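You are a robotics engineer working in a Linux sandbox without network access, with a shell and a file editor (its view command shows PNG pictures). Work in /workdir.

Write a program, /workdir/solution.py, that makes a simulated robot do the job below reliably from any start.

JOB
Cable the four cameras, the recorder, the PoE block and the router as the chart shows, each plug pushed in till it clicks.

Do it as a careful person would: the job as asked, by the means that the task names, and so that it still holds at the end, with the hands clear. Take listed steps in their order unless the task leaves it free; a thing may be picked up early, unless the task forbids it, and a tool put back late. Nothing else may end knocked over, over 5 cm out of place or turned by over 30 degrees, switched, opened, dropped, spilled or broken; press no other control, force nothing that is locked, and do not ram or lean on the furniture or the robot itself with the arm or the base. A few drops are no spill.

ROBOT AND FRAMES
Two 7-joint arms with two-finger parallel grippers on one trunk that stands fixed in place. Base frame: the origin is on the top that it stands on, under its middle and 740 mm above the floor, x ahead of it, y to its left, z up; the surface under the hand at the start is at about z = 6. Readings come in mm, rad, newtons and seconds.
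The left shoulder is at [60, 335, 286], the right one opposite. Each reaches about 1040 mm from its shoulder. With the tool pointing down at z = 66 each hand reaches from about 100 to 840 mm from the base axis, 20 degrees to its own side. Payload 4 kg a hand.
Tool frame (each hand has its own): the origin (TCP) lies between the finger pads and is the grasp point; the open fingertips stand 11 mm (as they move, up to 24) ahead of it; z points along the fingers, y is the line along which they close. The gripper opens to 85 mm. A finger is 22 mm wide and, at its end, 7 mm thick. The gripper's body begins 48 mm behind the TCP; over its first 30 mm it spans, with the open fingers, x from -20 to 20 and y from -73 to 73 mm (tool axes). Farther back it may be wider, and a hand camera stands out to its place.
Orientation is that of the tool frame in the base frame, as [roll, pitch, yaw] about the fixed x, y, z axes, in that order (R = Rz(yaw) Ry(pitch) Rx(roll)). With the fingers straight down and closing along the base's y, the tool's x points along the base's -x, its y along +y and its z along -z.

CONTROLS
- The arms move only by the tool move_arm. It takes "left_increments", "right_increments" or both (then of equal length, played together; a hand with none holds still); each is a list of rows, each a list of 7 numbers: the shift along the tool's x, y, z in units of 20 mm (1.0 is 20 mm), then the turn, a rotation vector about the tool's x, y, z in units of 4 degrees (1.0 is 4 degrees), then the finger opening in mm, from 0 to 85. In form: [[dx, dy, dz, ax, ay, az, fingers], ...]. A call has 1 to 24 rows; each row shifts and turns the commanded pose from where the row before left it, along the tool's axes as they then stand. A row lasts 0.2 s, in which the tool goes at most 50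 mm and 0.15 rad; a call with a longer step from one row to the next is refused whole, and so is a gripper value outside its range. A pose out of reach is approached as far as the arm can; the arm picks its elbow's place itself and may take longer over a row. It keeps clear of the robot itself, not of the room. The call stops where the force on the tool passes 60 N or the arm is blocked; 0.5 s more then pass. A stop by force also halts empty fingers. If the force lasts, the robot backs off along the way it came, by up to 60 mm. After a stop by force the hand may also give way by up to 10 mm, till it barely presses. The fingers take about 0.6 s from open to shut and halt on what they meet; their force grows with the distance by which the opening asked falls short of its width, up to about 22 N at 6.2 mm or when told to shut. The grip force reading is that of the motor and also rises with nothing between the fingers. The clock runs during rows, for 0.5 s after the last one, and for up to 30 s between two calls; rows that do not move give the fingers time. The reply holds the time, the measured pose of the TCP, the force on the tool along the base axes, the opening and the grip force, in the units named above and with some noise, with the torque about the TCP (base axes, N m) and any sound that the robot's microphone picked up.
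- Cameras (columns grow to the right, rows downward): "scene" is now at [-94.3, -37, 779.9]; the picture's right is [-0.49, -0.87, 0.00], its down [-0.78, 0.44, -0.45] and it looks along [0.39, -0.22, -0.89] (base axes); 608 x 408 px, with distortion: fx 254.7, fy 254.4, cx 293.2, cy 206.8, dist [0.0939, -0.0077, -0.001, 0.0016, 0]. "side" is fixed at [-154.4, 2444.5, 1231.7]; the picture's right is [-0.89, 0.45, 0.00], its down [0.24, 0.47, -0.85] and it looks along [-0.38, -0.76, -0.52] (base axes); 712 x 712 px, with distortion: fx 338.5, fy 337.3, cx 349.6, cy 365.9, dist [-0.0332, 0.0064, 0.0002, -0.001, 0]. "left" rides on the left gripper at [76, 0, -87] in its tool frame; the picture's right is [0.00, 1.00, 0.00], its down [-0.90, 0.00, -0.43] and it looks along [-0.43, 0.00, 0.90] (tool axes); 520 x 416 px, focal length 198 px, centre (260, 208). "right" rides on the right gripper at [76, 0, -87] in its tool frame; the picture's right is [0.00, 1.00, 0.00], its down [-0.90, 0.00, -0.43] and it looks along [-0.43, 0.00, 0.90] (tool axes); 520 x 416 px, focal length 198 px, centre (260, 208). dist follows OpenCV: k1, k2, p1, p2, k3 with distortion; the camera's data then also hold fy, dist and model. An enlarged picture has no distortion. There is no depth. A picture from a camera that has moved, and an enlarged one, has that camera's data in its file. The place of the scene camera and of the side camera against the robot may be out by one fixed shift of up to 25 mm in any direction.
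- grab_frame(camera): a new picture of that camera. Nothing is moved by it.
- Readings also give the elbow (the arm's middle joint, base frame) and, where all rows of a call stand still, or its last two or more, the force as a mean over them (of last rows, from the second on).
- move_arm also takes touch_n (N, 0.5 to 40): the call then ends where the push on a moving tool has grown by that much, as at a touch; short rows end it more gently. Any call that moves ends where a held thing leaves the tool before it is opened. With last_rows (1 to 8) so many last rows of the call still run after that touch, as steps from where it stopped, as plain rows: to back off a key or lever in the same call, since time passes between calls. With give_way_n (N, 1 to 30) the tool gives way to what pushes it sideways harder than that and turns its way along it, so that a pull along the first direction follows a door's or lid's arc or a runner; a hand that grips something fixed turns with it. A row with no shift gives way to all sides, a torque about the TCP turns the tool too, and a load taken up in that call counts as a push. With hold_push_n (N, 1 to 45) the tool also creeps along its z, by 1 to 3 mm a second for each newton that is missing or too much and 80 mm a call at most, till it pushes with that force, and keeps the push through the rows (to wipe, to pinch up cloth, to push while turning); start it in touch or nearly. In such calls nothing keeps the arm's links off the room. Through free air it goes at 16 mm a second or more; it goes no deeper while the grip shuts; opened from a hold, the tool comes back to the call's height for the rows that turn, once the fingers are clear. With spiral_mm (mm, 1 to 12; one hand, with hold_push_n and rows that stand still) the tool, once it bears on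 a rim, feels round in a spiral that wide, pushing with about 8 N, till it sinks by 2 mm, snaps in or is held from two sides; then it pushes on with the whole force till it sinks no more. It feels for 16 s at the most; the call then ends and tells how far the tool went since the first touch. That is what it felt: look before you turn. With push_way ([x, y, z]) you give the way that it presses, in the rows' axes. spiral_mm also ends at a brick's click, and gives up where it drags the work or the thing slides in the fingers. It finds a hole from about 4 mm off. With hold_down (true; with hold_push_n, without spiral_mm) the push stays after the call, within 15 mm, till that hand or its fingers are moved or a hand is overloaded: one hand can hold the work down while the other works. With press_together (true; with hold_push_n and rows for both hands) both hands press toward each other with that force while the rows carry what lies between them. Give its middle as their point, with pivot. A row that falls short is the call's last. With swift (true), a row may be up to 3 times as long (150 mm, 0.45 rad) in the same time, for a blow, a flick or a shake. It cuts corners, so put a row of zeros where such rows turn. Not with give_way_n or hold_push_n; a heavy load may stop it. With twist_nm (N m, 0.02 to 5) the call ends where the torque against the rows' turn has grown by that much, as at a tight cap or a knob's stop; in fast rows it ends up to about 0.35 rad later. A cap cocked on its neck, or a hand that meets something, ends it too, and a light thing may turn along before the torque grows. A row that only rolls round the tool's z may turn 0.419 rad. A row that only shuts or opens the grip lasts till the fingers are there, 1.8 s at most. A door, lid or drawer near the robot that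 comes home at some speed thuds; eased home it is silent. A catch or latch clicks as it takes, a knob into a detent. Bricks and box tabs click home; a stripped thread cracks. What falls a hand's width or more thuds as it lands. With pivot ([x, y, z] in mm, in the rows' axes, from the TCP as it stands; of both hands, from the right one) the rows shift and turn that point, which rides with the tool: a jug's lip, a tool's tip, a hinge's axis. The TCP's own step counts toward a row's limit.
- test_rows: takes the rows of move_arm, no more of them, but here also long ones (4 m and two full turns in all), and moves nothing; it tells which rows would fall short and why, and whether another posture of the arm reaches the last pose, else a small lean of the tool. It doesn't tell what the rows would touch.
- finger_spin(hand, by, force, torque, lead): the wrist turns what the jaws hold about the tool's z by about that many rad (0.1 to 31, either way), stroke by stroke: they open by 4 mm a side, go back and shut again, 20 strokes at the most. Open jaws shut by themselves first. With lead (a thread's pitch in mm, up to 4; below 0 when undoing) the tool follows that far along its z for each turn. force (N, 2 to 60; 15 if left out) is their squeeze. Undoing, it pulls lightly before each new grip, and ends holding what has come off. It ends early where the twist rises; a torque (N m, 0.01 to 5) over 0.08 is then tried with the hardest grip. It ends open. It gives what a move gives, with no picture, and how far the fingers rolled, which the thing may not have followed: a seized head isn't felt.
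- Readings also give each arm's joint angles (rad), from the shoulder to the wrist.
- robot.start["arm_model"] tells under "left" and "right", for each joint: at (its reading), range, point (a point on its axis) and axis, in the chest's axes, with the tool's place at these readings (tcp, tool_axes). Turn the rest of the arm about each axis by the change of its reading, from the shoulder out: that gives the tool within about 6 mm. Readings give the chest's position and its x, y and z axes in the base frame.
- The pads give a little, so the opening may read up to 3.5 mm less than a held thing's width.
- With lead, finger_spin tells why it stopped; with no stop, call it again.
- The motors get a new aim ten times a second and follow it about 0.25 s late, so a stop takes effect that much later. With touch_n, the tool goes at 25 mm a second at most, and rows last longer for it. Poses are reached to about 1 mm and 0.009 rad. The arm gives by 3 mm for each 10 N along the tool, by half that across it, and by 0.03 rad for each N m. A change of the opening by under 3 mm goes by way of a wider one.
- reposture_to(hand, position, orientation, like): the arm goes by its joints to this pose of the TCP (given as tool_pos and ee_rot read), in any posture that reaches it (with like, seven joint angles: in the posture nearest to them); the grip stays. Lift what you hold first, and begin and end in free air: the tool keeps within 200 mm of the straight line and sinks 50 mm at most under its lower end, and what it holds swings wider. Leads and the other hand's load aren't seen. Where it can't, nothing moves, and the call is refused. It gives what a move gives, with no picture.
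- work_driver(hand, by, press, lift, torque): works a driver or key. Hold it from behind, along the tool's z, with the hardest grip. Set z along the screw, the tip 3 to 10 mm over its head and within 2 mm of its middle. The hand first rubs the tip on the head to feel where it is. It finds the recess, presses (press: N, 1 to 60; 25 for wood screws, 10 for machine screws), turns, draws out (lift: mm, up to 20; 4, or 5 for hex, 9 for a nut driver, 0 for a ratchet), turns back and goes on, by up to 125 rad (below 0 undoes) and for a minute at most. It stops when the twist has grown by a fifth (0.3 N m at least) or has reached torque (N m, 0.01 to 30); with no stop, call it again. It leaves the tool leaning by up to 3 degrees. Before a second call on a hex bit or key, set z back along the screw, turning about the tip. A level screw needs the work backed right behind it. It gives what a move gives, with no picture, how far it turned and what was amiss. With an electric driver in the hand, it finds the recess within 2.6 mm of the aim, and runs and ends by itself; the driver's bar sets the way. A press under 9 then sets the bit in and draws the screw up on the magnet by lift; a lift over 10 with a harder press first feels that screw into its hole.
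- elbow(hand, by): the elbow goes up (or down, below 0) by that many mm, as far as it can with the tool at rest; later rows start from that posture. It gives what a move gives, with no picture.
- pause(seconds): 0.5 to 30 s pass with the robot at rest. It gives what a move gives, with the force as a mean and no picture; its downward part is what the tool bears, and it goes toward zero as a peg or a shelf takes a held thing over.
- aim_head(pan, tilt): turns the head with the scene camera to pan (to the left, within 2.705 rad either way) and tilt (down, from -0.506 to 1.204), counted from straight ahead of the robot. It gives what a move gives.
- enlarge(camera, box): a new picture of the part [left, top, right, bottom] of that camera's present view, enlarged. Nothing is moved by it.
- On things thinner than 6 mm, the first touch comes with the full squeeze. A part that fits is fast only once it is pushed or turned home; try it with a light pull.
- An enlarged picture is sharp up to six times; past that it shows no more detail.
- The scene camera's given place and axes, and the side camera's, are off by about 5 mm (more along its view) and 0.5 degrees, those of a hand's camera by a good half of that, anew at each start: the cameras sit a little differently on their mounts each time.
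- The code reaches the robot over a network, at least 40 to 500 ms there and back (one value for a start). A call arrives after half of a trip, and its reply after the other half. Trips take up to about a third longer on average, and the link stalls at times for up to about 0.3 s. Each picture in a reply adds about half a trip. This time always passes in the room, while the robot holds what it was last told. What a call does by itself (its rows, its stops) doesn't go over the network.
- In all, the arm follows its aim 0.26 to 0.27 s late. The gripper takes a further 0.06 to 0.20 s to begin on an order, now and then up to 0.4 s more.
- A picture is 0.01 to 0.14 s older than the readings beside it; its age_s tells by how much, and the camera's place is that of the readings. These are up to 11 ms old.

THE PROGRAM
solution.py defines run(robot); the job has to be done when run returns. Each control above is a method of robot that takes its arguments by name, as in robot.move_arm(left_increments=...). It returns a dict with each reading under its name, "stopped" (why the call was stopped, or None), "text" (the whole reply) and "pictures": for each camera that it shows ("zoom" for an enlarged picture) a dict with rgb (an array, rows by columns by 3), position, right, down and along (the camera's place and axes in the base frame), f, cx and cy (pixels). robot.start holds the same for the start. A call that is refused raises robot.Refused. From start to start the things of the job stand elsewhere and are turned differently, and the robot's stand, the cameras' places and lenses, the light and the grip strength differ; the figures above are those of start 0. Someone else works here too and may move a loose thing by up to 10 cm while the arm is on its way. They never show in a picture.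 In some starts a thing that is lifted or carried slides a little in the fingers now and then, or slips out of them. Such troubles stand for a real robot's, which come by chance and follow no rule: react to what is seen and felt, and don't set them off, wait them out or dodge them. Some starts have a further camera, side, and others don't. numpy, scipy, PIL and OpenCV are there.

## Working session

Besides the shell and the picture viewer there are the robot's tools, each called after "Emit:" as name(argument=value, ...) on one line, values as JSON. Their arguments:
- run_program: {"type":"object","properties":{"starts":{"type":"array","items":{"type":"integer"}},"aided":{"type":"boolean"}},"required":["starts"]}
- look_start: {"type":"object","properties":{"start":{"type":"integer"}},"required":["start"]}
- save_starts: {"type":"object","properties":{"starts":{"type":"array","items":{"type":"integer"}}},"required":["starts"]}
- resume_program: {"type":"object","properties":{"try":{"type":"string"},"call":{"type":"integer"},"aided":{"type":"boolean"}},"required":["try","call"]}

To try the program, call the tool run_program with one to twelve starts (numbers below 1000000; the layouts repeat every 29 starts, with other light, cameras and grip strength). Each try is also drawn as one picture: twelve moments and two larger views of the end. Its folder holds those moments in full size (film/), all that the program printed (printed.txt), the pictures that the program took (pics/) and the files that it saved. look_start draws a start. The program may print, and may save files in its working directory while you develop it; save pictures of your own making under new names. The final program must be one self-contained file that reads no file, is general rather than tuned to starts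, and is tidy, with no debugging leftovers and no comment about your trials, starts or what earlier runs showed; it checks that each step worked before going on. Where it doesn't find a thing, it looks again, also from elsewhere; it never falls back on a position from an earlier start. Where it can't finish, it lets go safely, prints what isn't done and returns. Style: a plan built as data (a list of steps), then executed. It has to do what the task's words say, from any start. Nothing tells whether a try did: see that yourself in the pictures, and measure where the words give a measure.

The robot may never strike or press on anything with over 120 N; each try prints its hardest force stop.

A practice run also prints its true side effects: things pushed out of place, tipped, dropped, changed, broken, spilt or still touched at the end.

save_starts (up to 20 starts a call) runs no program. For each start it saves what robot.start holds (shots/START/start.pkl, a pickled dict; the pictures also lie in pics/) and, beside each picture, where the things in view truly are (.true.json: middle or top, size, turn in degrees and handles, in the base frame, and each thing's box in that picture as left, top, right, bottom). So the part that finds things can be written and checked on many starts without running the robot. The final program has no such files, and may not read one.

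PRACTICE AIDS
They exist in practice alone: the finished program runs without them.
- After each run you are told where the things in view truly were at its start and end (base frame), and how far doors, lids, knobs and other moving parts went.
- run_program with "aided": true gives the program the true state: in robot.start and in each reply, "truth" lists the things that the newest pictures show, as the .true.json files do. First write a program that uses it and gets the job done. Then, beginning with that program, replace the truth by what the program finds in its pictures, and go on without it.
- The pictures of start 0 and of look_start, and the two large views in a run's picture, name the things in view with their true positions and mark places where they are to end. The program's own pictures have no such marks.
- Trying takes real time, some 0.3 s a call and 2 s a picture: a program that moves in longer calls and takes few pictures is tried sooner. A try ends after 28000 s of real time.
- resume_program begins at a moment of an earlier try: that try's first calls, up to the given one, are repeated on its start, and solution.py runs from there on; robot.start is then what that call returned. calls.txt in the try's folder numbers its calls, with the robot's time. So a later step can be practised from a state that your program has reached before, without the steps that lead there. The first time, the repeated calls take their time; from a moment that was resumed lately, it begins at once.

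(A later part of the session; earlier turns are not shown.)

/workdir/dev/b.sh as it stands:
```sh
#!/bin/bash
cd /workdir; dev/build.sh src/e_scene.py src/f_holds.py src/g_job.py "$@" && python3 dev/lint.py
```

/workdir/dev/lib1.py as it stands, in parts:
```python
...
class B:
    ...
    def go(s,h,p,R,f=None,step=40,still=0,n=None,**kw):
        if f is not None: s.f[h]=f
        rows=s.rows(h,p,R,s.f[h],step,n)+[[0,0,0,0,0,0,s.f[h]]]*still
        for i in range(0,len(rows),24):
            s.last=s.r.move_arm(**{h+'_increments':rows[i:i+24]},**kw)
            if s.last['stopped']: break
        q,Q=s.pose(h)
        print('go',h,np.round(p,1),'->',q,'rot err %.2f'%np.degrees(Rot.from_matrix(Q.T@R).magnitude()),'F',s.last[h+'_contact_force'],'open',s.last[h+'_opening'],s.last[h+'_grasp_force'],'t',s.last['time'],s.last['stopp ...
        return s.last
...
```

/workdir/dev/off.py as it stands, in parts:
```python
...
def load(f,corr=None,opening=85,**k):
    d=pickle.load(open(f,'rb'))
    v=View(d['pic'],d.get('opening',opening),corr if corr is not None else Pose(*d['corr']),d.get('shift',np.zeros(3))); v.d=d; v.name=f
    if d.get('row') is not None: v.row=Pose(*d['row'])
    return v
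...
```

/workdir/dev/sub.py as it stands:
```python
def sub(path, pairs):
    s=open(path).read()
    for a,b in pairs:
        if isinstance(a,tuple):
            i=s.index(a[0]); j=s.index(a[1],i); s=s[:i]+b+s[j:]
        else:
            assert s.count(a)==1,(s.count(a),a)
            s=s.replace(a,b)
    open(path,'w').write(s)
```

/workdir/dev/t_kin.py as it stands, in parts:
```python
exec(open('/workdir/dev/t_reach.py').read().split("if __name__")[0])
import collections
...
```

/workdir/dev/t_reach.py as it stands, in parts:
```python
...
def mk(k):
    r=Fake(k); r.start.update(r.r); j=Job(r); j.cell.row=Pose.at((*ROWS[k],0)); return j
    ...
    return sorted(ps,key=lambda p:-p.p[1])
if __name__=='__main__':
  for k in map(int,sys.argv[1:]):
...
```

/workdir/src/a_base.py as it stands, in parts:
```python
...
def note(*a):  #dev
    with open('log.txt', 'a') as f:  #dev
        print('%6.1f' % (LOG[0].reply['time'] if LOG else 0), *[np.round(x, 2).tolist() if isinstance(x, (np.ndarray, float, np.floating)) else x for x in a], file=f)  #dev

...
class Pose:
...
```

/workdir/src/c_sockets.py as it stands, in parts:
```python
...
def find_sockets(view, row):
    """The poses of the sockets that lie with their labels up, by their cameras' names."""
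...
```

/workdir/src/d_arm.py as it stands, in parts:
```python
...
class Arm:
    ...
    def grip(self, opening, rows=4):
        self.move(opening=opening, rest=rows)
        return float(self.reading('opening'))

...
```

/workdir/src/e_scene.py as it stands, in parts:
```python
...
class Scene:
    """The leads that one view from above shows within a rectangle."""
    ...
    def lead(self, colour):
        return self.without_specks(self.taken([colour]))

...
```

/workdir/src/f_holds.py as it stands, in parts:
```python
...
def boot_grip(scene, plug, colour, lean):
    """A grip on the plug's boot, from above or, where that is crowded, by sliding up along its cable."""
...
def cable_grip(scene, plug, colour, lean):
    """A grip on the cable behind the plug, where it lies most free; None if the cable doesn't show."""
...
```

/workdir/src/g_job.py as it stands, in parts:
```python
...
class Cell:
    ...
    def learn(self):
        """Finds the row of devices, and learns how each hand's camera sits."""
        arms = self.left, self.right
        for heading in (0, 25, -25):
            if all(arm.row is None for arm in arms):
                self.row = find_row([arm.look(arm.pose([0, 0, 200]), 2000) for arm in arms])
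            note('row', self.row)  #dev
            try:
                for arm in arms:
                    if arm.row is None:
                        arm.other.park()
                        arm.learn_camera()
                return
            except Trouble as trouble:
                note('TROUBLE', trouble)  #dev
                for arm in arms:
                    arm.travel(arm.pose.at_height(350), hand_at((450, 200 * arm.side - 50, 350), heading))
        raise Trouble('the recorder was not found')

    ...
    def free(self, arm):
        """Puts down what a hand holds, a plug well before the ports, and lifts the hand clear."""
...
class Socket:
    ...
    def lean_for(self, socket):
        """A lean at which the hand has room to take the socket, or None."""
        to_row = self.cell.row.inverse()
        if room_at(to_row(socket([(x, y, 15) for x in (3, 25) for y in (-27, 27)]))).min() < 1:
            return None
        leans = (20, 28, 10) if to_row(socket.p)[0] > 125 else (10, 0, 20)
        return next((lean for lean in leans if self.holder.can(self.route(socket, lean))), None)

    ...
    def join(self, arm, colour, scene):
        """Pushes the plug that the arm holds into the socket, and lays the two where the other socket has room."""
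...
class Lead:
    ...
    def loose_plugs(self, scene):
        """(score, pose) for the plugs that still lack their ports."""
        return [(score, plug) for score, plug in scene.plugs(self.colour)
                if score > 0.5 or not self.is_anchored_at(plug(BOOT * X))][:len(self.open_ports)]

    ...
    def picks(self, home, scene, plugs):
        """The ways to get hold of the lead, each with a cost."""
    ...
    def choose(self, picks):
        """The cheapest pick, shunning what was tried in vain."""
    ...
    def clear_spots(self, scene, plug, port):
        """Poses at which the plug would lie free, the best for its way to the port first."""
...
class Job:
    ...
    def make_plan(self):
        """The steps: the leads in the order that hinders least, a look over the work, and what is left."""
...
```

```bash
cd /workdir; cat > dev/t_smoke.py <<'E'
exec(open('/workdir/dev/t_reach.py').read().split("if __name__")[0])
import traceback,collections
from multiprocessing import Pool
def keep(*a,**k): pass
def one(a):
    run,k=a; fs=sorted(glob.glob(f'/workdir/runs/{run}_start{k}/*.pkl')); j=mk(k); c=j.cell; out=[]; cnt=collections.Counter(); t0=time.time()
    c.robot.r.update({h+'_contact_force':np.zeros(3) for h in('left','right')})
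    def scene_of(f):
        v=load(f); m=v.tool.p*(1,1,0)-(45,0,0); c.row=v.row
        return Scene(v,v.row,m[:2]-(190,250),m[:2]+(190,250),1.0)
    sv=[f for f in fs if 'survey' in f]; it=iter(sv[:3]); c.survey=lambda spot: scene_of(next(it)); c.row=load(sv[0]).row
    notes=[]; globals()['note']=lambda *a: notes.append(a)
    j.make_plan(); out.append(str([n[1] for n in notes if n[0]=='PLAN'][0]))
    n=0
    for i,f in enumerate(fs):
        try:
            if 'above_' in f and 'survey' in fs[i-1] and n<7:
                n+=1; col=f.split('above_')[1][:-4]; lead=j.leads[col]; wide=scene_of(fs[i-1]); t=time.time()
                p=lead.choose(lead.picks(wide,wide,lead.loose_plugs(wide))); lead.tried=[]
                v=load(f); plug=Pose(*v.d['guess']); m=plug([-20,0,0]); sc=Scene(v,c.row,m[:2]-85,m[:2]+85,.5)
                g=boot_grip(sc,plug,col,0); cg=cable_grip(sc,plug,col,0); sp=lead.clear_spots(wide,plug,p.port)
                out.append(f'{col[:3]}:{p.kind}{p.cost:.0f}{"T" if p.trip else ""}[{" ".join("%.1f/%d"%(e.cost,e.opening) for e in g.entries)}]{time.time()-t:.0f}s')
            if 'sockets' in f and cnt['s']<4:
                cnt['s']+=1; v=load(f); ss=find_sockets(v,c.row)
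                for nme,s in ss.items():
                    so=c.sockets[nme]; other=next((o for q,o in ss.items() if q!=nme),None); lean=so.lean_for(s)
                    out.append(f'{nme[-1]}{lean}'+('' if lean is None else str([(round(float(e.cost),1),e.opening) for e in so.grip(s,other,lean,False).entries[:2]]).replace(' ','')))
        except Trouble as e: out.append(f'!{e}')
        except Exception: out.append(traceback.format_exc()[-700:]); break
    return k,' '.join(out),round(time.time()-t0)
for r in Pool(2).imap(one,[(sys.argv[1],int(k)) for k in sys.argv[2:]]): print(*r,flush=True)
E
python3 dev/t_smoke.py 026 0 4 5 14
```

```text
0 [('white', 2.2), ('orange', 0.0), ('pink', 5.0), ('red', 5.4), ('purple', 0.0), ('black', 0.0)] B10[(0.0,28),(3.0,14)] C10[(0.0,28),(2.0,22)] whi:boot0T[0.0/28 2.1/11 2.4/11]2s whi:boot0T[0.0/28 2.1/11 2.4/11]2s ora:boot3T[2.1/11 2.4/11 4.7/28]2s ora:boot0T[0.0/28 2.1/11 2.4/11]2s ora:boot8[0.0/28 2.1/11 2.4/11]1s B10[(0.0,28),(3.0,14)] C10[(0.0,28),(2.0,22)] pin:boot1T[0.0/28 2.1/11 2.4/11]2s pin:boot7T[8.3/11 8.6/11 22.5/19]2s B10[(0.0,28),(3.0,14)] C10[(0.0,28),(2.0,22)] 28
4 [('white', 0.0), ('orange', 0.0), ('red', 5.4), ('pink', 0.0), ('purple', 0.0), ('black', 0.0)] C20[(0.0,28),(26.8,14)] B10[(0.0,28),(3.0,14)] C10[(0.0,28),(2.0,22)] B10[(0.0,28),(3.0,14)] whi:boot0T[0.9/23 2.1/11 2.4/11]2s whi:boot0T[0.0/28 2.1/11 2.4/11]2s ora:boot0T[0.0/28 2.1/11 2.4/11]2s ora:boot6[0.0/28 2.1/11 2.4/11]2s C10[(2.0,22),(2.0,14)] B10[(2.0,14),(3.0,14)] B10[(2.5,28),(3.0,14)] C10[(2.0,22),(2.0,14)] ora:boot6[0.0/28 2.1/11 2.4/11]2s ora:boot6[0.0/28 2.1/11 2.4/11]2s ora:boot6[0.0/28 2.1/11 2.4/11]2s 30
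5 [('black', 0.0), ('purple', 0.0), ('orange', 1.5), ('white', 0.0), ('pink', 0.0), ('red', 5.4)] B10[(0.0,28),(2.0,22)] CNone B10[(0.0,28),(2.0,22)] C10[(0.0,28),(2.0,22)] whi:boot6[1.8/28 5.1/11 5.3/11]2s whi:boot7T[2.6/11 2.7/11 11.4/19]2s whi:boot7T[2.6/11 2.7/11 11.3/19]2s whi:boot6T[2.1/19 2.1/11 2.4/11]2s whi:boot6T[2.1/11 2.4/11 2.5/19]2s ora:boot6[4.5/11 4.8/11 7.4/28]2s ora:boot8[0.0/28 3.5/11 7.6/11]2s B10[(0.0,28),(2.0,22)] C10[(0.0,28),(2.0,22)] 29
14 [('white', 0.0), ('orange', 4.0), ('pink', 3.1), ('red', 5.4), ('purple', 0.0), ('black', 0.0)] C20[(0.0,28),(36.2,14)] B10[(0.0,28),(3.0,14)] whi:boot0T[0.0/28 2.1/11 2.4/11]2s whi:boot0T[0.0/28 2.1/11 2.4/11]1s ora:boot5T[5.6/11 6.3/11 7.4/28]2s ora:boot6T[0.0/28 2.1/11 2.4/11]2s ora:boot0T[0.0/28 2.1/11 2.4/11]2s ora:boot6[0.0/28 2.1/11 2.4/11]2s C10[(2.0,22),(2.0,14)] B10[(1.0,28),(3.0,14)] C10[(0.0,28),(2.0,22)] BNone bla:boot4T[0.0/28 2.1/11 2.7/11]3s BNone C10[(0.0,28),(2.0,22)] 31
```

```bash
cd /workdir; python3 - <<'E'
exec(open('dev/sub.py').read())
sub('src/g_job.py',[("""            note('TROUBLE', trouble)  #dev
        self.free(self.right)
""","""            note('TROUBLE', trouble)  #dev
        except Exception: import traceback; note('TROUBLE CRASH', traceback.format_exc()[-600:])  #dev
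        self.free(self.right)
""")])
E
dev/b.sh; rm -rf src_027; cp -r src src_028
```

```text
undefined set()
unused defs set()
unknown self/arm attrs set()
unused globals set()
```

Emit:
run_program(starts=[2,4,5,7,9,10,13,14,17,19,21,27], aided=true)

```text
start 2: the program ran to its end; ended at 1902 s after 823 calls; force stops 0; side effects: none; picture: runs/028_start2/film.png
truly, at the start (base frame, mm): white patch lead middle [255.0, 98.0, 5.0]; first white patch plug middle [356.0, 143.0, 5.0], turned -91.0 degrees; second white patch plug middle [345.0, 38.0, 5.0], turned -97.0 degrees; red patch lead middle [202.0, -191.0, 3.0]; first red patch plug middle [297.0, -143.0, 5.0], turned -89.0 degrees; second red patch plug middle [299.0, -235.0, 5.0], turned -89.0 degrees; orange patch lead middle [220.0, 286.0, 3.0]; first orange patch plug middle [325.0, 268.0, 5.0], turned -125.0 degrees; second orange patch plug middle [272.0, 192.0, 5.0], turned -125.0 degrees; black patch lead middle [181.0, -443.0, 3.0]; first black patch plug middle [284.0, -415.0, 5.0], turned -101.0 degrees; second black patch plug middle [267.0, -506.0, 5.0], turned -100.0 degrees; purple patch lead middle [225.0, 9.0, 5.0]; first purple patch plug middle [326.0, -3.0, 5.0], turned -125.0 degrees; second purple patch plug middle [286.0, -81.0, 5.0], turned -122.0 degrees; pink patch lead middle [242.0, -324.0, 3.0]
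truly, at the end (base frame, mm): white patch lead middle [321.0, 156.0, 12.0]; first white patch plug middle [405.0, 257.0, 14.0], turned -90.0 degrees; second white patch plug middle [405.0, 53.0, 16.0], turned -90.0 degrees; red patch lead middle [322.0, 89.0, 11.0]; first red patch plug middle [427.0, 147.0, 9.0], turned -91.0 degrees; second red patch plug middle [405.0, 21.0, 16.0], turned -90.0 degrees; orange patch lead middle [284.0, 27.0, 7.0]; first orange patch plug middle [333.0, 135.0, 5.0], turned -52.0 degrees; second orange patch plug middle [405.0, -11.0, 16.0], turned -90.0 degrees; purple patch lead middle [310.0, -262.0, 9.0]; first purple patch plug middle [405.0, -211.0, 16.0], turned -90.0 degrees; second purple patch plug middle [405.0, -313.0, 16.0], turned -90.0 degrees; pink patch lead middle [311.0, -414.0, 9.0]; first pink patch plug middle [405.0, -351.0, 16.0], turned -90.0 degrees; second pink patch plug middle [405.0, -477.0, 14.0], turned -90.0 degrees; first orange patch plug latch middle [343.0, 143.0, 10.0], turned to -0.0 degrees (shut 0.0, open 8.0)
truly, parts that move: first orange patch plug latch turns from 0 (shut) to 8 (open) degrees: -0 at the start, -0 to -0 on the way, -0 at the end

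start 4: the program ran to its end; ended at 1539 s after 682 calls; force stops 0; side effects: none; picture: runs/028_start4/film.png
truly, at the start (base frame, mm): white patch lead middle [198.0, -84.0, 5.0]; first white patch plug middle [265.0, -7.0, 5.0], turned -67.0 degrees; second white patch plug middle [301.0, -70.0, 5.0], turned -58.0 degrees; red patch lead middle [267.0, -213.0, 3.0]; first red patch plug middle [372.0, -193.0, 5.0], turned -105.0 degrees; second red patch plug middle [349.0, -282.0, 5.0], turned -105.0 degrees; orange patch lead middle [149.0, 90.0, 3.0]; first orange patch plug middle [249.0, 125.0, 5.0], turned -97.0 degrees; second orange patch plug middle [239.0, 34.0, 5.0], turned -96.0 degrees; black patch lead middle [202.0, -536.0, 3.0]; first black patch plug middle [278.0, -461.0, 5.0], turned -71.0 degrees; second black patch plug middle [308.0, -548.0, 5.0], turned -71.0 degrees; purple patch lead middle [267.0, -84.0, 3.0]; first purple patch plug middle [352.0, -18.0, 5.0], turned -78.0 degrees; second purple patch plug middle [369.0, -110.0, 5.0], turned -77.0 degrees; pink patch lead middle [223.0, -410.0, 3.0]
truly, at the end (base frame, mm): white patch lead middle [321.0, 100.0, 12.0]; first white patch plug middle [405.0, 207.0, 14.0], turned -90.0 degrees; second white patch plug middle [405.0, 3.0, 16.0], turned -90.0 degrees; red patch lead middle [322.0, 38.0, 12.0]; first red patch plug middle [427.0, 93.0, 9.0], turned -94.0 degrees; second red patch plug middle [405.0, -29.0, 16.0], turned -90.0 degrees; orange patch lead middle [306.0, -12.0, 19.0]; first orange patch plug middle [362.0, 15.0, 21.0], turned -77.0 degrees; second orange patch plug middle [405.0, -61.0, 16.0], turned -90.0 degrees; black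 patch lead middle [309.0, -193.0, 10.0]; first black patch plug middle [405.0, -157.0, 16.0], turned -90.0 degrees; second black patch plug middle [405.0, -229.0, 16.0], turned -90.0 degrees; purple patch lead middle [310.0, -312.0, 9.0]; first purple patch plug middle [405.0, -261.0, 16.0], turned -90.0 degrees; second purple patch plug middle [405.0, -363.0, 16.0], turned -90.0 degrees; pink patch lead middle [311.0, -464.0, 9.0]
not done: orange to camera C

start 5: the program ran to its end; ended at 1179 s after 519 calls; force stops 1, the hardest at 60 N; side effects: none; picture: runs/028_start5/film.png
truly, at the start (base frame, mm): white patch lead middle [113.0, 5.0, 4.0]; first white patch plug middle [209.0, -68.0, 9.0], turned -151.0 degrees; second white patch plug middle [70.0, -102.0, 5.0], turned -175.0 degrees; red patch lead middle [119.0, -171.0, 3.0]; first red patch plug middle [212.0, -151.0, 5.0], turned -103.0 degrees; second red patch plug middle [215.0, -194.0, 5.0], turned -79.0 degrees; orange patch lead middle [264.0, 86.0, 3.0]; first orange patch plug middle [364.0, 124.0, 5.0], turned -95.0 degrees; second orange patch plug middle [357.0, 33.0, 5.0], turned -95.0 degrees; black patch lead middle [150.0, -450.0, 3.0]; first black patch plug middle [225.0, -375.0, 5.0], turned -71.0 degrees; second black patch plug middle [256.0, -462.0, 5.0], turned -71.0 degrees; purple patch lead middle [253.0, -51.0, 3.0]; first purple patch plug middle [360.0, -38.0, 5.0], turned -108.0 degrees; second purple patch plug middle [329.0, -125.0, 5.0], turned -108.0 degrees; pink patch lead middle [255.0, -263.0, 3.0]
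truly, at the end (base frame, mm): white patch lead middle [321.0, 105.0, 9.0]; first white patch plug middle [405.0, 207.0, 14.0], turned -90.0 degrees; second white patch plug middle [405.0, 3.0, 16.0], turned -90.0 degrees; red patch lead middle [320.0, 36.0, 12.0]; first red patch plug middle [424.0, 100.0, 11.0], turned -84.0 degrees; second red patch plug middle [405.0, -29.0, 16.0], turned -90.0 degrees; orange patch lead middle [322.0, 3.0, 8.0]; first orange patch plug middle [427.0, 60.0, 10.0], turned -91.0 degrees; second orange patch plug middle [405.0, -61.0, 16.0], turned -90.0 degrees; black patch lead middle [309.0, -193.0, 10.0]; first black patch plug middle [405.0, -157.0, 16.0], turned -90.0 degrees; second black patch plug middle [405.0, -229.0, 16.0], turned -90.0 degrees; purple patch lead middle [310.0, -312.0, 9.0]; first purple patch plug middle [405.0, -261.0, 16.0], turned -90.0 degrees; second purple patch plug middle [405.0, -363.0, 16.0], turned -90.0 degrees; pink patch lead middle [311.0, -464.0, 8.0]
all plugs are in

start 7: the program ran to its end; ended at 1738 s after 793 calls; force stops 0; side effects: none; picture: runs/028_start7/film.png
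truly, at the start (base frame, mm): white patch lead middle [248.0, 20.0, 3.0]; first white patch plug middle [351.0, 55.0, 5.0], turned -95.0 degrees; second white patch plug middle [336.0, -33.0, 5.0], turned -94.0 degrees; red patch lead middle [275.0, -160.0, 5.0]; first red patch plug middle [378.0, -132.0, 5.0], turned -101.0 degrees; second red patch plug middle [360.0, -228.0, 5.0], turned -103.0 degrees; orange patch lead middle [202.0, 232.0, 3.0]; first orange patch plug middle [285.0, 299.0, 5.0], turned -77.0 degrees; second orange patch plug middle [307.0, 210.0, 5.0], turned -76.0 degrees; black patch lead middle [299.0, -465.0, 3.0]; first black patch plug middle [404.0, -445.0, 5.0], turned -105.0 degrees; second black patch plug middle [380.0, -534.0, 5.0], turned -105.0 degrees; purple patch lead middle [247.0, 66.0, 5.0]; first purple patch plug middle [350.0, 93.0, 5.0], turned -101.0 degrees; second purple patch plug middle [333.0, 3.0, 5.0], turned -101.0 degrees; pink patch lead middle [192.0, -192.0, 3.0]
truly, at the end (base frame, mm): white patch lead middle [321.0, 155.0, 8.0]; first white patch plug middle [405.0, 257.0, 14.0], turned -90.0 degrees; second white patch plug middle [405.0, 53.0, 16.0], turned -90.0 degrees; red patch lead middle [327.0, 90.0, 10.0]; first red patch plug middle [437.0, 143.0, 9.0], turned -92.0 degrees; second red patch plug middle [405.0, 21.0, 16.0], turned -90.0 degrees; orange patch lead middle [321.0, 53.0, 8.0]; first orange patch plug middle [425.0, 114.0, 9.0], turned -89.0 degrees; second orange patch plug middle [405.0, -11.0, 16.0], turned -90.0 degrees; black patch lead middle [308.0, -171.0, 9.0]; purple patch lead middle [310.0, -262.0, 9.0]; first purple patch plug middle [405.0, -211.0, 16.0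], turned -90.0 degrees; second purple patch plug middle [405.0, -313.0, 16.0], turned -90.0 degrees; pink patch lead middle [311.0, -414.0, 9.0]; first pink patch plug middle [405.0, -351.0, 16.0], turned -90.0 degrees; second pink patch plug middle [405.0, -477.0, 14.0], turned -90.0 degrees
not done: black to router 1

start 9: the program ran to its end; ended at 1260 s after 505 calls; force stops 0; side effects: none; picture: runs/028_start9/film.png
truly, at the start (base frame, mm): white patch lead middle [273.0, 188.0, 3.0]; first white patch plug middle [365.0, 242.0, 5.0], turned -85.0 degrees; second white patch plug middle [373.0, 150.0, 5.0], turned -85.0 degrees; red patch lead middle [202.0, -42.0, 3.0]; first red patch plug middle [308.0, -32.0, 5.0], turned -110.0 degrees; second red patch plug middle [276.0, -118.0, 5.0], turned -110.0 degrees; orange patch lead middle [142.0, 206.0, 4.0]; first orange patch plug middle [204.0, 294.0, 5.0], turned -61.0 degrees; second orange patch plug middle [248.0, 212.0, 5.0], turned -61.0 degrees; black patch lead middle [186.0, -328.0, 3.0]; first black patch plug middle [291.0, -306.0, 5.0], turned -104.0 degrees; second black patch plug middle [269.0, -395.0, 5.0], turned -104.0 degrees; purple patch lead middle [238.0, 89.0, 3.0]; first purple patch plug middle [343.0, 105.0, 5.0], turned -107.0 degrees; second purple patch plug middle [316.0, 17.0, 5.0], turned -107.0 degrees; pink patch lead middle [277.0, -214.0, 3.0]
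truly, at the end (base frame, mm): white patch lead middle [320.0, 252.0, 12.0]; first white patch plug middle [405.0, 357.0, 14.0], turned -90.0 degrees; second white patch plug middle [405.0, 153.0, 16.0], turned -90.0 degrees; red patch lead middle [300.0, 165.0, 11.0]; first red patch plug middle [385.0, 236.0, 6.0], turned -76.0 degrees; second red patch plug middle [405.0, 121.0, 16.0], turned -90.0 degrees; orange patch lead middle [293.0, 138.0, 7.0]; first orange patch plug middle [356.0, 243.0, 5.0], turned -56.0 degrees; second orange patch plug middle [405.0, 89.0, 16.0], turned -90.0 degrees; black patch lead middle [309.0, -47.0, 7.0]; first black patch plug middle [405.0, -7.0, 16.0], turned -90.0 degrees; second black patch plug middle [405.0, -79.0, 16.0], turned -90.0 degrees; purple patch lead middle [310.0, -162.0, 9.0]; first purple patch plug middle [405.0, -111.0, 16.0], turned -90.0 degrees; second purple patch plug middle [405.0, -213.0, 16.0], turned -90.0 degrees; pink patch lead middle [311.0, -314.0, 9.0]
not done: orange to camera C, red to camera B

start 10: the program ran to its end; ended at 1900 s after 875 calls; force stops 0; side effects: none; picture: runs/028_start10/film.png
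truly, at the start (base frame, mm): white patch lead middle [188.0, 105.0, 3.0]; first white patch plug middle [290.0, 136.0, 5.0], turned -99.0 degrees; second white patch plug middle [276.0, 45.0, 5.0], turned -99.0 degrees; second red patch plug middle [208.0, -153.0, 5.0], turned -88.0 degrees; orange patch lead middle [161.0, 206.0, 3.0]; first orange patch plug middle [226.0, 290.0, 5.0], turned -64.0 degrees; second orange patch plug middle [267.0, 208.0, 5.0], turned -64.0 degrees; black patch lead middle [170.0, -457.0, 3.0]; first black patch plug middle [276.0, -443.0, 5.0], turned -108.0 degrees; second black patch plug middle [247.0, -531.0, 5.0], turned -108.0 degrees; purple patch lead middle [156.0, -39.0, 3.0]; first purple patch plug middle [258.0, -6.0, 5.0], turned -97.0 degrees; second purple patch plug middle [245.0, -97.0, 5.0], turned -97.0 degrees; pink patch lead middle [200.0, -237.0, 3.0]; first pink patch plug middle [306.0, -234.0, 5.0], turned -114.0 degrees; second pink patch plug middle [269.0, -318.0, 5.0], turned -114.0 degrees
truly, at the end (base frame, mm): white patch lead middle [271.0, 149.0, 17.0]; first white patch plug middle [355.0, 257.0, 14.0], turned -90.0 degrees; second white patch plug middle [355.0, 53.0, 16.0], turned -90.0 degrees; red patch lead middle [272.0, 97.0, 11.0]; second red patch plug middle [355.0, 21.0, 16.0], turned -90.0 degrees; orange patch lead middle [298.0, 65.0, 16.0]; first orange patch plug middle [388.0, 96.0, 19.0], turned -77.0 degrees; second orange patch plug middle [355.0, -11.0, 16.0], turned -90.0 degrees; black patch lead middle [135.0, -446.0, 3.0]; first black patch plug middle [236.0, -428.0, 5.0], turned -107.0 degrees; second black patch plug middle [219.0, -512.0, 5.0], turned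 -104.0 degrees; purple patch lead middle [260.0, -262.0, 9.0]; first purple patch plug middle [355.0, -211.0, 16.0], turned -90.0 degrees; second purple patch plug middle [355.0, -313.0, 16.0], turned -90.0 degrees; pink patch lead middle [260.0, -416.0, 19.0]; first pink patch plug middle [355.0, -351.0, 16.0], turned -90.0 degrees

start 13: the program ran to its end; ended at 1903 s after 801 calls; force stops 0; side effects: none; picture: runs/028_start13/film.png
truly, at the start (base frame, mm): white patch lead middle [121.0, 55.0, 3.0]; first white patch plug middle [210.0, 114.0, 5.0], turned -82.0 degrees; second white patch plug middle [223.0, 23.0, 5.0], turned -82.0 degrees; red patch lead middle [208.0, -147.0, 3.0]; first red patch plug middle [304.0, -100.0, 5.0], turned -90.0 degrees; second red patch plug middle [304.0, -192.0, 5.0], turned -90.0 degrees; orange patch lead middle [146.0, 220.0, 3.0]; first orange patch plug middle [250.0, 242.0, 5.0], turned -104.0 degrees; second orange patch plug middle [228.0, 152.0, 5.0], turned -104.0 degrees; black patch lead middle [213.0, -331.0, 3.0]; first black patch plug middle [319.0, -343.0, 5.0], turned -123.0 degrees; second black patch plug middle [270.0, -421.0, 5.0], turned -122.0 degrees; purple patch lead middle [209.0, -99.0, 6.0]; first purple patch plug middle [303.0, -51.0, 5.0], turned -89.0 degrees; second purple patch plug middle [305.0, -143.0, 5.0], turned -88.0 degrees; pink patch lead middle [140.0, -200.0, 5.0]
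truly, at the end (base frame, mm): white patch lead middle [271.0, 204.0, 11.0]; first white patch plug middle [355.0, 307.0, 14.0], turned -90.0 degrees; second white patch plug middle [355.0, 103.0, 16.0], turned -90.0 degrees; red patch lead middle [253.0, 108.0, 9.0]; first red patch plug middle [334.0, 121.0, 6.0], turned -120.0 degrees; second red patch plug middle [355.0, 71.0, 16.0], turned -90.0 degrees; orange patch lead middle [269.0, 102.0, 9.0]; first orange patch plug middle [333.0, 122.0, 23.0], turned -25.0 degrees; second orange patch plug middle [355.0, 39.0, 16.0], turned -90.0 degrees; black patch lead middle [259.0, -94.0, 13.0]; first black patch plug middle [355.0, -57.0, 16.0], turned -90.0 degrees; second black patch plug middle [355.0, -129.0, 16.0], turned -90.0 degrees; purple patch lead middle [260.0, -214.0, 13.0]; first purple patch plug middle [355.0, -161.0, 16.0], turned -90.0 degrees; second purple patch plug middle [355.0, -263.0, 16.0], turned -90.0 degrees; pink patch lead middle [130.0, -195.0, 3.0]

start 14: the program ran to its end; ended at 1905 s after 682 calls; force stops 0; side effects: rig red lead is still touched; picture: runs/028_start14/film.png
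truly, at the start (base frame, mm): white patch lead middle [201.0, 116.0, 3.0]; first white patch plug middle [307.0, 128.0, 5.0], turned -109.0 degrees; second white patch plug middle [277.0, 41.0, 5.0], turned -109.0 degrees; red patch lead middle [222.0, -237.0, 4.0]; first red patch plug middle [287.0, -150.0, 5.0], turned -61.0 degrees; second red patch plug middle [326.0, -231.0, 5.0], turned -61.0 degrees; orange patch lead middle [263.0, 286.0, 3.0]; first orange patch plug middle [358.0, 335.0, 5.0], turned -88.0 degrees; second orange patch plug middle [361.0, 243.0, 5.0], turned -88.0 degrees; black patch lead middle [180.0, -392.0, 3.0]; first black patch plug middle [285.0, -408.0, 5.0], turned -124.0 degrees; second black patch plug middle [234.0, -484.0, 5.0], turned -124.0 degrees; purple patch lead middle [245.0, -14.0, 3.0]; first purple patch plug middle [349.0, 24.0, 5.0], turned -99.0 degrees; second purple patch plug middle [334.0, -67.0, 5.0], turned -99.0 degrees; pink patch lead middle [244.0, -315.0, 6.0]
truly, at the end (base frame, mm): white patch lead middle [325.0, 153.0, 10.0]; first white patch plug middle [405.0, 257.0, 14.0], turned -90.0 degrees; second white patch plug middle [405.0, 53.0, 16.0], turned -90.0 degrees; red patch lead middle [238.0, -41.0, 17.0]; first red patch plug middle [336.0, -83.0, 28.0], turned 94.0 degrees; second red patch plug middle [332.0, 13.0, 8.0], turned 94.0 degrees; orange patch lead middle [318.0, 43.0, 11.0]; first orange patch plug middle [418.0, 117.0, 14.0], turned -76.0 degrees; second orange patch plug middle [405.0, -11.0, 16.0], turned -90.0 degrees; black patch lead middle [172.0, -393.0, 3.0]; first black patch plug middle [280.0, -395.0, 5.0], turned -117.0 degrees; second black patch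 plug middle [233.0, -483.0, 5.0], turned -121.0 degrees; purple patch lead middle [310.0, -268.0, 9.0]; first purple patch plug middle [405.0, -211.0, 16.0], turned -90.0 degrees; second purple patch plug middle [405.0, -313.0, 16.0], turned -90.0 degrees; pink patch lead middle [310.0, -413.0, 12.0]

start 17: the program ran to its end; ended at 1902 s after 896 calls; force stops 2, the hardest at 198 N; side effects: none; picture: runs/028_start17/film.png
truly, at the start (base frame, mm): white patch lead middle [149.0, 10.0, 5.0]; first white patch plug middle [255.0, -3.0, 5.0], turned -123.0 degrees; red patch lead middle [198.0, -241.0, 3.0]; first red patch plug middle [293.0, -194.0, 5.0], turned -89.0 degrees; second red patch plug middle [295.0, -286.0, 5.0], turned -89.0 degrees; orange patch lead middle [160.0, 219.0, 3.0]; first orange patch plug middle [265.0, 231.0, 5.0], turned -109.0 degrees; second orange patch plug middle [235.0, 144.0, 5.0], turned -109.0 degrees; purple patch lead middle [186.0, -83.0, 3.0]; first purple patch plug middle [289.0, -54.0, 5.0], turned -100.0 degrees; second purple patch plug middle [273.0, -144.0, 5.0], turned -100.0 degrees; pink patch lead middle [166.0, -408.0, 5.0]; first bench bullet lead socket middle [486.0, 92.0, 10.0], turned -92.0 degrees; second bench bullet lead socket middle [533.0, 95.0, 10.0], turned -79.0 degrees; second bench bullet lead middle [552.0, 70.0, 12.0]; first bench bullet lead middle [540.0, 110.0, 4.0]
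truly, at the end (base frame, mm): white patch lead middle [271.0, 100.0, 20.0]; first white patch plug middle [355.0, 207.0, 14.0], turned -90.0 degrees; red patch lead middle [240.0, 37.0, 8.0]; first red patch plug middle [285.0, 69.0, 10.0], turned -88.0 degrees; second red patch plug middle [355.0, -29.0, 16.0], turned -90.0 degrees; orange patch lead middle [281.0, 2.0, 14.0]; first orange patch plug middle [376.0, 54.0, 36.0], turned -74.0 degrees; second orange patch plug middle [355.0, -61.0, 16.0], turned -90.0 degrees; black patch lead middle [244.0, -197.0, 7.0]; purple patch lead middle [260.0, -312.0, 9.0]; first purple patch plug middle [355.0, -261.0, 16.0], turned -90.0 degrees; second purple patch plug middle [355.0, -363.0, 16.0], turned -90.0 degrees; pink patch lead middle [261.0, -464.0, 9.0]; first red patch plug latch middle [296.0, 62.0, 16.0], turned to -0.0 degrees (shut 0.0, open 8.0); first orange patch plug latch middle [389.0, 57.0, 41.0], turned to -0.0 degrees (shut 0.0, open 8.0); second bench bullet lead socket middle [407.0, 63.0, 36.0], turned -74.0 degrees
truly, parts that move: first purple patch plug latch turns from 0 (shut) to 8 (open) degrees: -0 at the start, -0 to -0 on the way, -0 at the end; first white patch plug latch turns from 0 (shut) to 8 (open) degrees: -0 at the start, -0 to -0 on the way, -0 at the end; second purple patch plug latch turns from 0 (shut) to 8 (open) degrees: -0 at the start, -0 to -0 on the way, -0 at the end; first red patch plug latch turns from 0 (shut) to 8 (open) degrees: -0 at the start, -0 to -0 on the way, -0 at the end; second red patch plug latch turns from 0 (shut) to 8 (open) degrees: -0 at the start, -0 to -0 on the way, -0 at the end; first orange patch plug latch turns from 0 (shut)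 to 8 (open) degrees: -0 at the start, -0 to -0 on the way, -0 at the end; second orange patch plug latch turns from 0 (shut) to 8 (open) degrees: -0 at the start, -0 to -0 on the way, -0 at the end; second white patch plug latch turns from 0 (shut) to 8 (open) degrees: -0 at the start, -0 to -0 on the way, -0 at the end

start 19: the program ran to its end; ended at 1847 s after 707 calls; force stops 0; side effects: none; picture: runs/028_start19/film.png
truly, at the start (base frame, mm): white patch lead middle [186.0, 155.0, 3.0]; first white patch plug middle [293.0, 156.0, 5.0], turned -115.0 degrees; second white patch plug middle [254.0, 72.0, 5.0], turned -115.0 degrees; red patch lead middle [236.0, -76.0, 5.0]; first red patch plug middle [334.0, -28.0, 5.0], turned -89.0 degrees; second red patch plug middle [331.0, -124.0, 5.0], turned -91.0 degrees; orange patch lead middle [183.0, 315.0, 3.0]; first orange patch plug middle [278.0, 362.0, 5.0], turned -89.0 degrees; second orange patch plug middle [280.0, 270.0, 5.0], turned -89.0 degrees; black patch lead middle [199.0, -258.0, 5.0]; first black patch plug middle [301.0, -220.0, 5.0], turned -96.0 degrees; second black patch plug middle [287.0, -320.0, 5.0], turned -99.0 degrees; purple patch lead middle [262.0, -17.0, 3.0]; first purple patch plug middle [364.0, 17.0, 5.0], turned -97.0 degrees; second purple patch plug middle [352.0, -74.0, 5.0], turned -97.0 degrees; pink patch lead middle [264.0, -208.0, 3.0]
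truly, at the end (base frame, mm): white patch lead middle [321.0, 254.0, 9.0]; first white patch plug middle [405.0, 357.0, 14.0], turned -90.0 degrees; second white patch plug middle [405.0, 153.0, 16.0], turned -90.0 degrees; red patch lead middle [312.0, 178.0, 12.0]; first red patch plug middle [407.0, 223.0, 21.0], turned -101.0 degrees; second red patch plug middle [405.0, 121.0, 16.0], turned -90.0 degrees; orange patch lead middle [320.0, 151.0, 7.0]; first orange patch plug middle [423.0, 220.0, 10.0], turned -81.0 degrees; second orange patch plug middle [405.0, 89.0, 16.0], turned -90.0 degrees; black patch lead middle [309.0, -43.0, 10.0]; first black patch plug middle [405.0, -7.0, 16.0], turned -90.0 degrees; second black patch plug middle [405.0, -79.0, 16.0], turned -90.0 degrees; purple patch lead middle [310.0, -162.0, 9.0]; first purple patch plug middle [405.0, -111.0, 16.0], turned -90.0 degrees; second purple patch plug middle [405.0, -213.0, 16.0], turned -90.0 degrees; pink patch lead middle [311.0, -314.0, 8.0]
all plugs are in

start 21: the program ran to its end; ended at 1901 s after 782 calls; force stops 0; side effects: rig cam c socket is still touched; picture: runs/028_start21/film.png
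truly, at the start (base frame, mm): white patch lead middle [130.0, 106.0, 3.0]; first white patch plug middle [236.0, 118.0, 5.0], turned -109.0 degrees; second white patch plug middle [206.0, 31.0, 5.0], turned -109.0 degrees; red patch lead middle [223.0, -116.0, 3.0]; first red patch plug middle [324.0, -83.0, 5.0], turned -98.0 degrees; second red patch plug middle [312.0, -174.0, 5.0], turned -97.0 degrees; orange patch lead middle [239.0, 347.0, 3.0]; first orange patch plug middle [342.0, 374.0, 5.0], turned -101.0 degrees; second orange patch plug middle [325.0, 283.0, 5.0], turned -101.0 degrees; black patch lead middle [205.0, -317.0, 3.0]; first black patch plug middle [308.0, -292.0, 5.0], turned -102.0 degrees; second black patch plug middle [289.0, -382.0, 5.0], turned -102.0 degrees; purple patch lead middle [171.0, 69.0, 5.0]; first purple patch plug middle [277.0, 61.0, 5.0], turned -120.0 degrees; second purple patch plug middle [232.0, -20.0, 5.0], turned -120.0 degrees; pink patch lead middle [99.0, -144.0, 4.0]
truly, at the end (base frame, mm): white patch lead middle [270.0, 202.0, 16.0]; first white patch plug middle [355.0, 307.0, 14.0], turned -90.0 degrees; second white patch plug middle [355.0, 103.0, 16.0], turned -90.0 degrees; red patch lead middle [251.0, 106.0, 9.0]; first red patch plug middle [332.0, 121.0, 6.0], turned -118.0 degrees; second red patch plug middle [355.0, 71.0, 16.0], turned -90.0 degrees; orange patch lead middle [265.0, 101.0, 12.0]; first orange patch plug middle [319.0, 145.0, 12.0], turned -111.0 degrees; second orange patch plug middle [355.0, 39.0, 16.0], turned -90.0 degrees; black patch lead middle [259.0, -93.0, 8.0]; first black patch plug middle [355.0, -57.0, 16.0], turned -90.0 degrees; second black patch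 plug middle [355.0, -129.0, 16.0], turned -90.0 degrees; purple patch lead middle [260.0, -212.0, 9.0]; first purple patch plug middle [355.0, -161.0, 16.0], turned -90.0 degrees; second purple patch plug middle [355.0, -263.0, 16.0], turned -90.0 degrees; pink patch lead middle [260.0, -364.0, 11.0]

start 27: the program ran to its end; ended at 1902 s after 795 calls; force stops 0; side effects: rig cam b socket is still touched; rig red plug a is still touched; picture: runs/028_start27/film.png
truly, at the start (base frame, mm): white patch lead middle [222.0, 103.0, 3.0]; first white patch plug middle [318.0, 150.0, 5.0], turned -90.0 degrees; second white patch plug middle [318.0, 58.0, 5.0], turned -90.0 degrees; red patch lead middle [199.0, -72.0, 5.0]; first red patch plug middle [297.0, -31.0, 5.0], turned -93.0 degrees; second red patch plug middle [293.0, -127.0, 5.0], turned -95.0 degrees; orange patch lead middle [335.0, 356.0, 3.0]; first orange patch plug middle [440.0, 335.0, 5.0], turned -127.0 degrees; second orange patch plug middle [384.0, 261.0, 5.0], turned -127.0 degrees; black patch lead middle [288.0, -488.0, 3.0]; first black patch plug middle [364.0, -414.0, 5.0], turned -71.0 degrees; second black patch plug middle [394.0, -501.0, 5.0], turned -71.0 degrees; purple patch lead middle [244.0, -117.0, 3.0]; first purple patch plug middle [344.0, -80.0, 5.0], turned -95.0 degrees; second purple patch plug middle [335.0, -171.0, 5.0], turned -95.0 degrees; pink patch lead middle [189.0, -280.0, 3.0]
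truly, at the end (base frame, mm): white patch lead middle [322.0, 152.0, 17.0]; first white patch plug middle [405.0, 257.0, 14.0], turned -90.0 degrees; second white patch plug middle [405.0, 53.0, 16.0], turned -90.0 degrees; red patch lead middle [329.0, 106.0, 15.0]; first red patch plug middle [417.0, 159.0, 13.0], turned -90.0 degrees; second red patch plug middle [405.0, 21.0, 16.0], turned -90.0 degrees; orange patch lead middle [314.0, 40.0, 16.0]; first orange patch plug middle [413.0, 82.0, 6.0], turned -87.0 degrees; second orange patch plug middle [405.0, -11.0, 16.0], turned -90.0 degrees; black patch lead middle [309.0, -143.0, 13.0]; first black patch plug middle [405.0, -107.0, 16.0], turned -90.0 degrees; second black patch plug middle [405.0, -179.0, 16.0], turned -90.0 degrees; purple patch lead middle [310.0, -262.0, 9.0]; first purple patch plug middle [405.0, -211.0, 16.0], turned -90.0 degrees; second purple patch plug middle [405.0, -313.0, 16.0], turned -90.0 degrees; pink patch lead middle [311.0, -414.0, 9.0]
```

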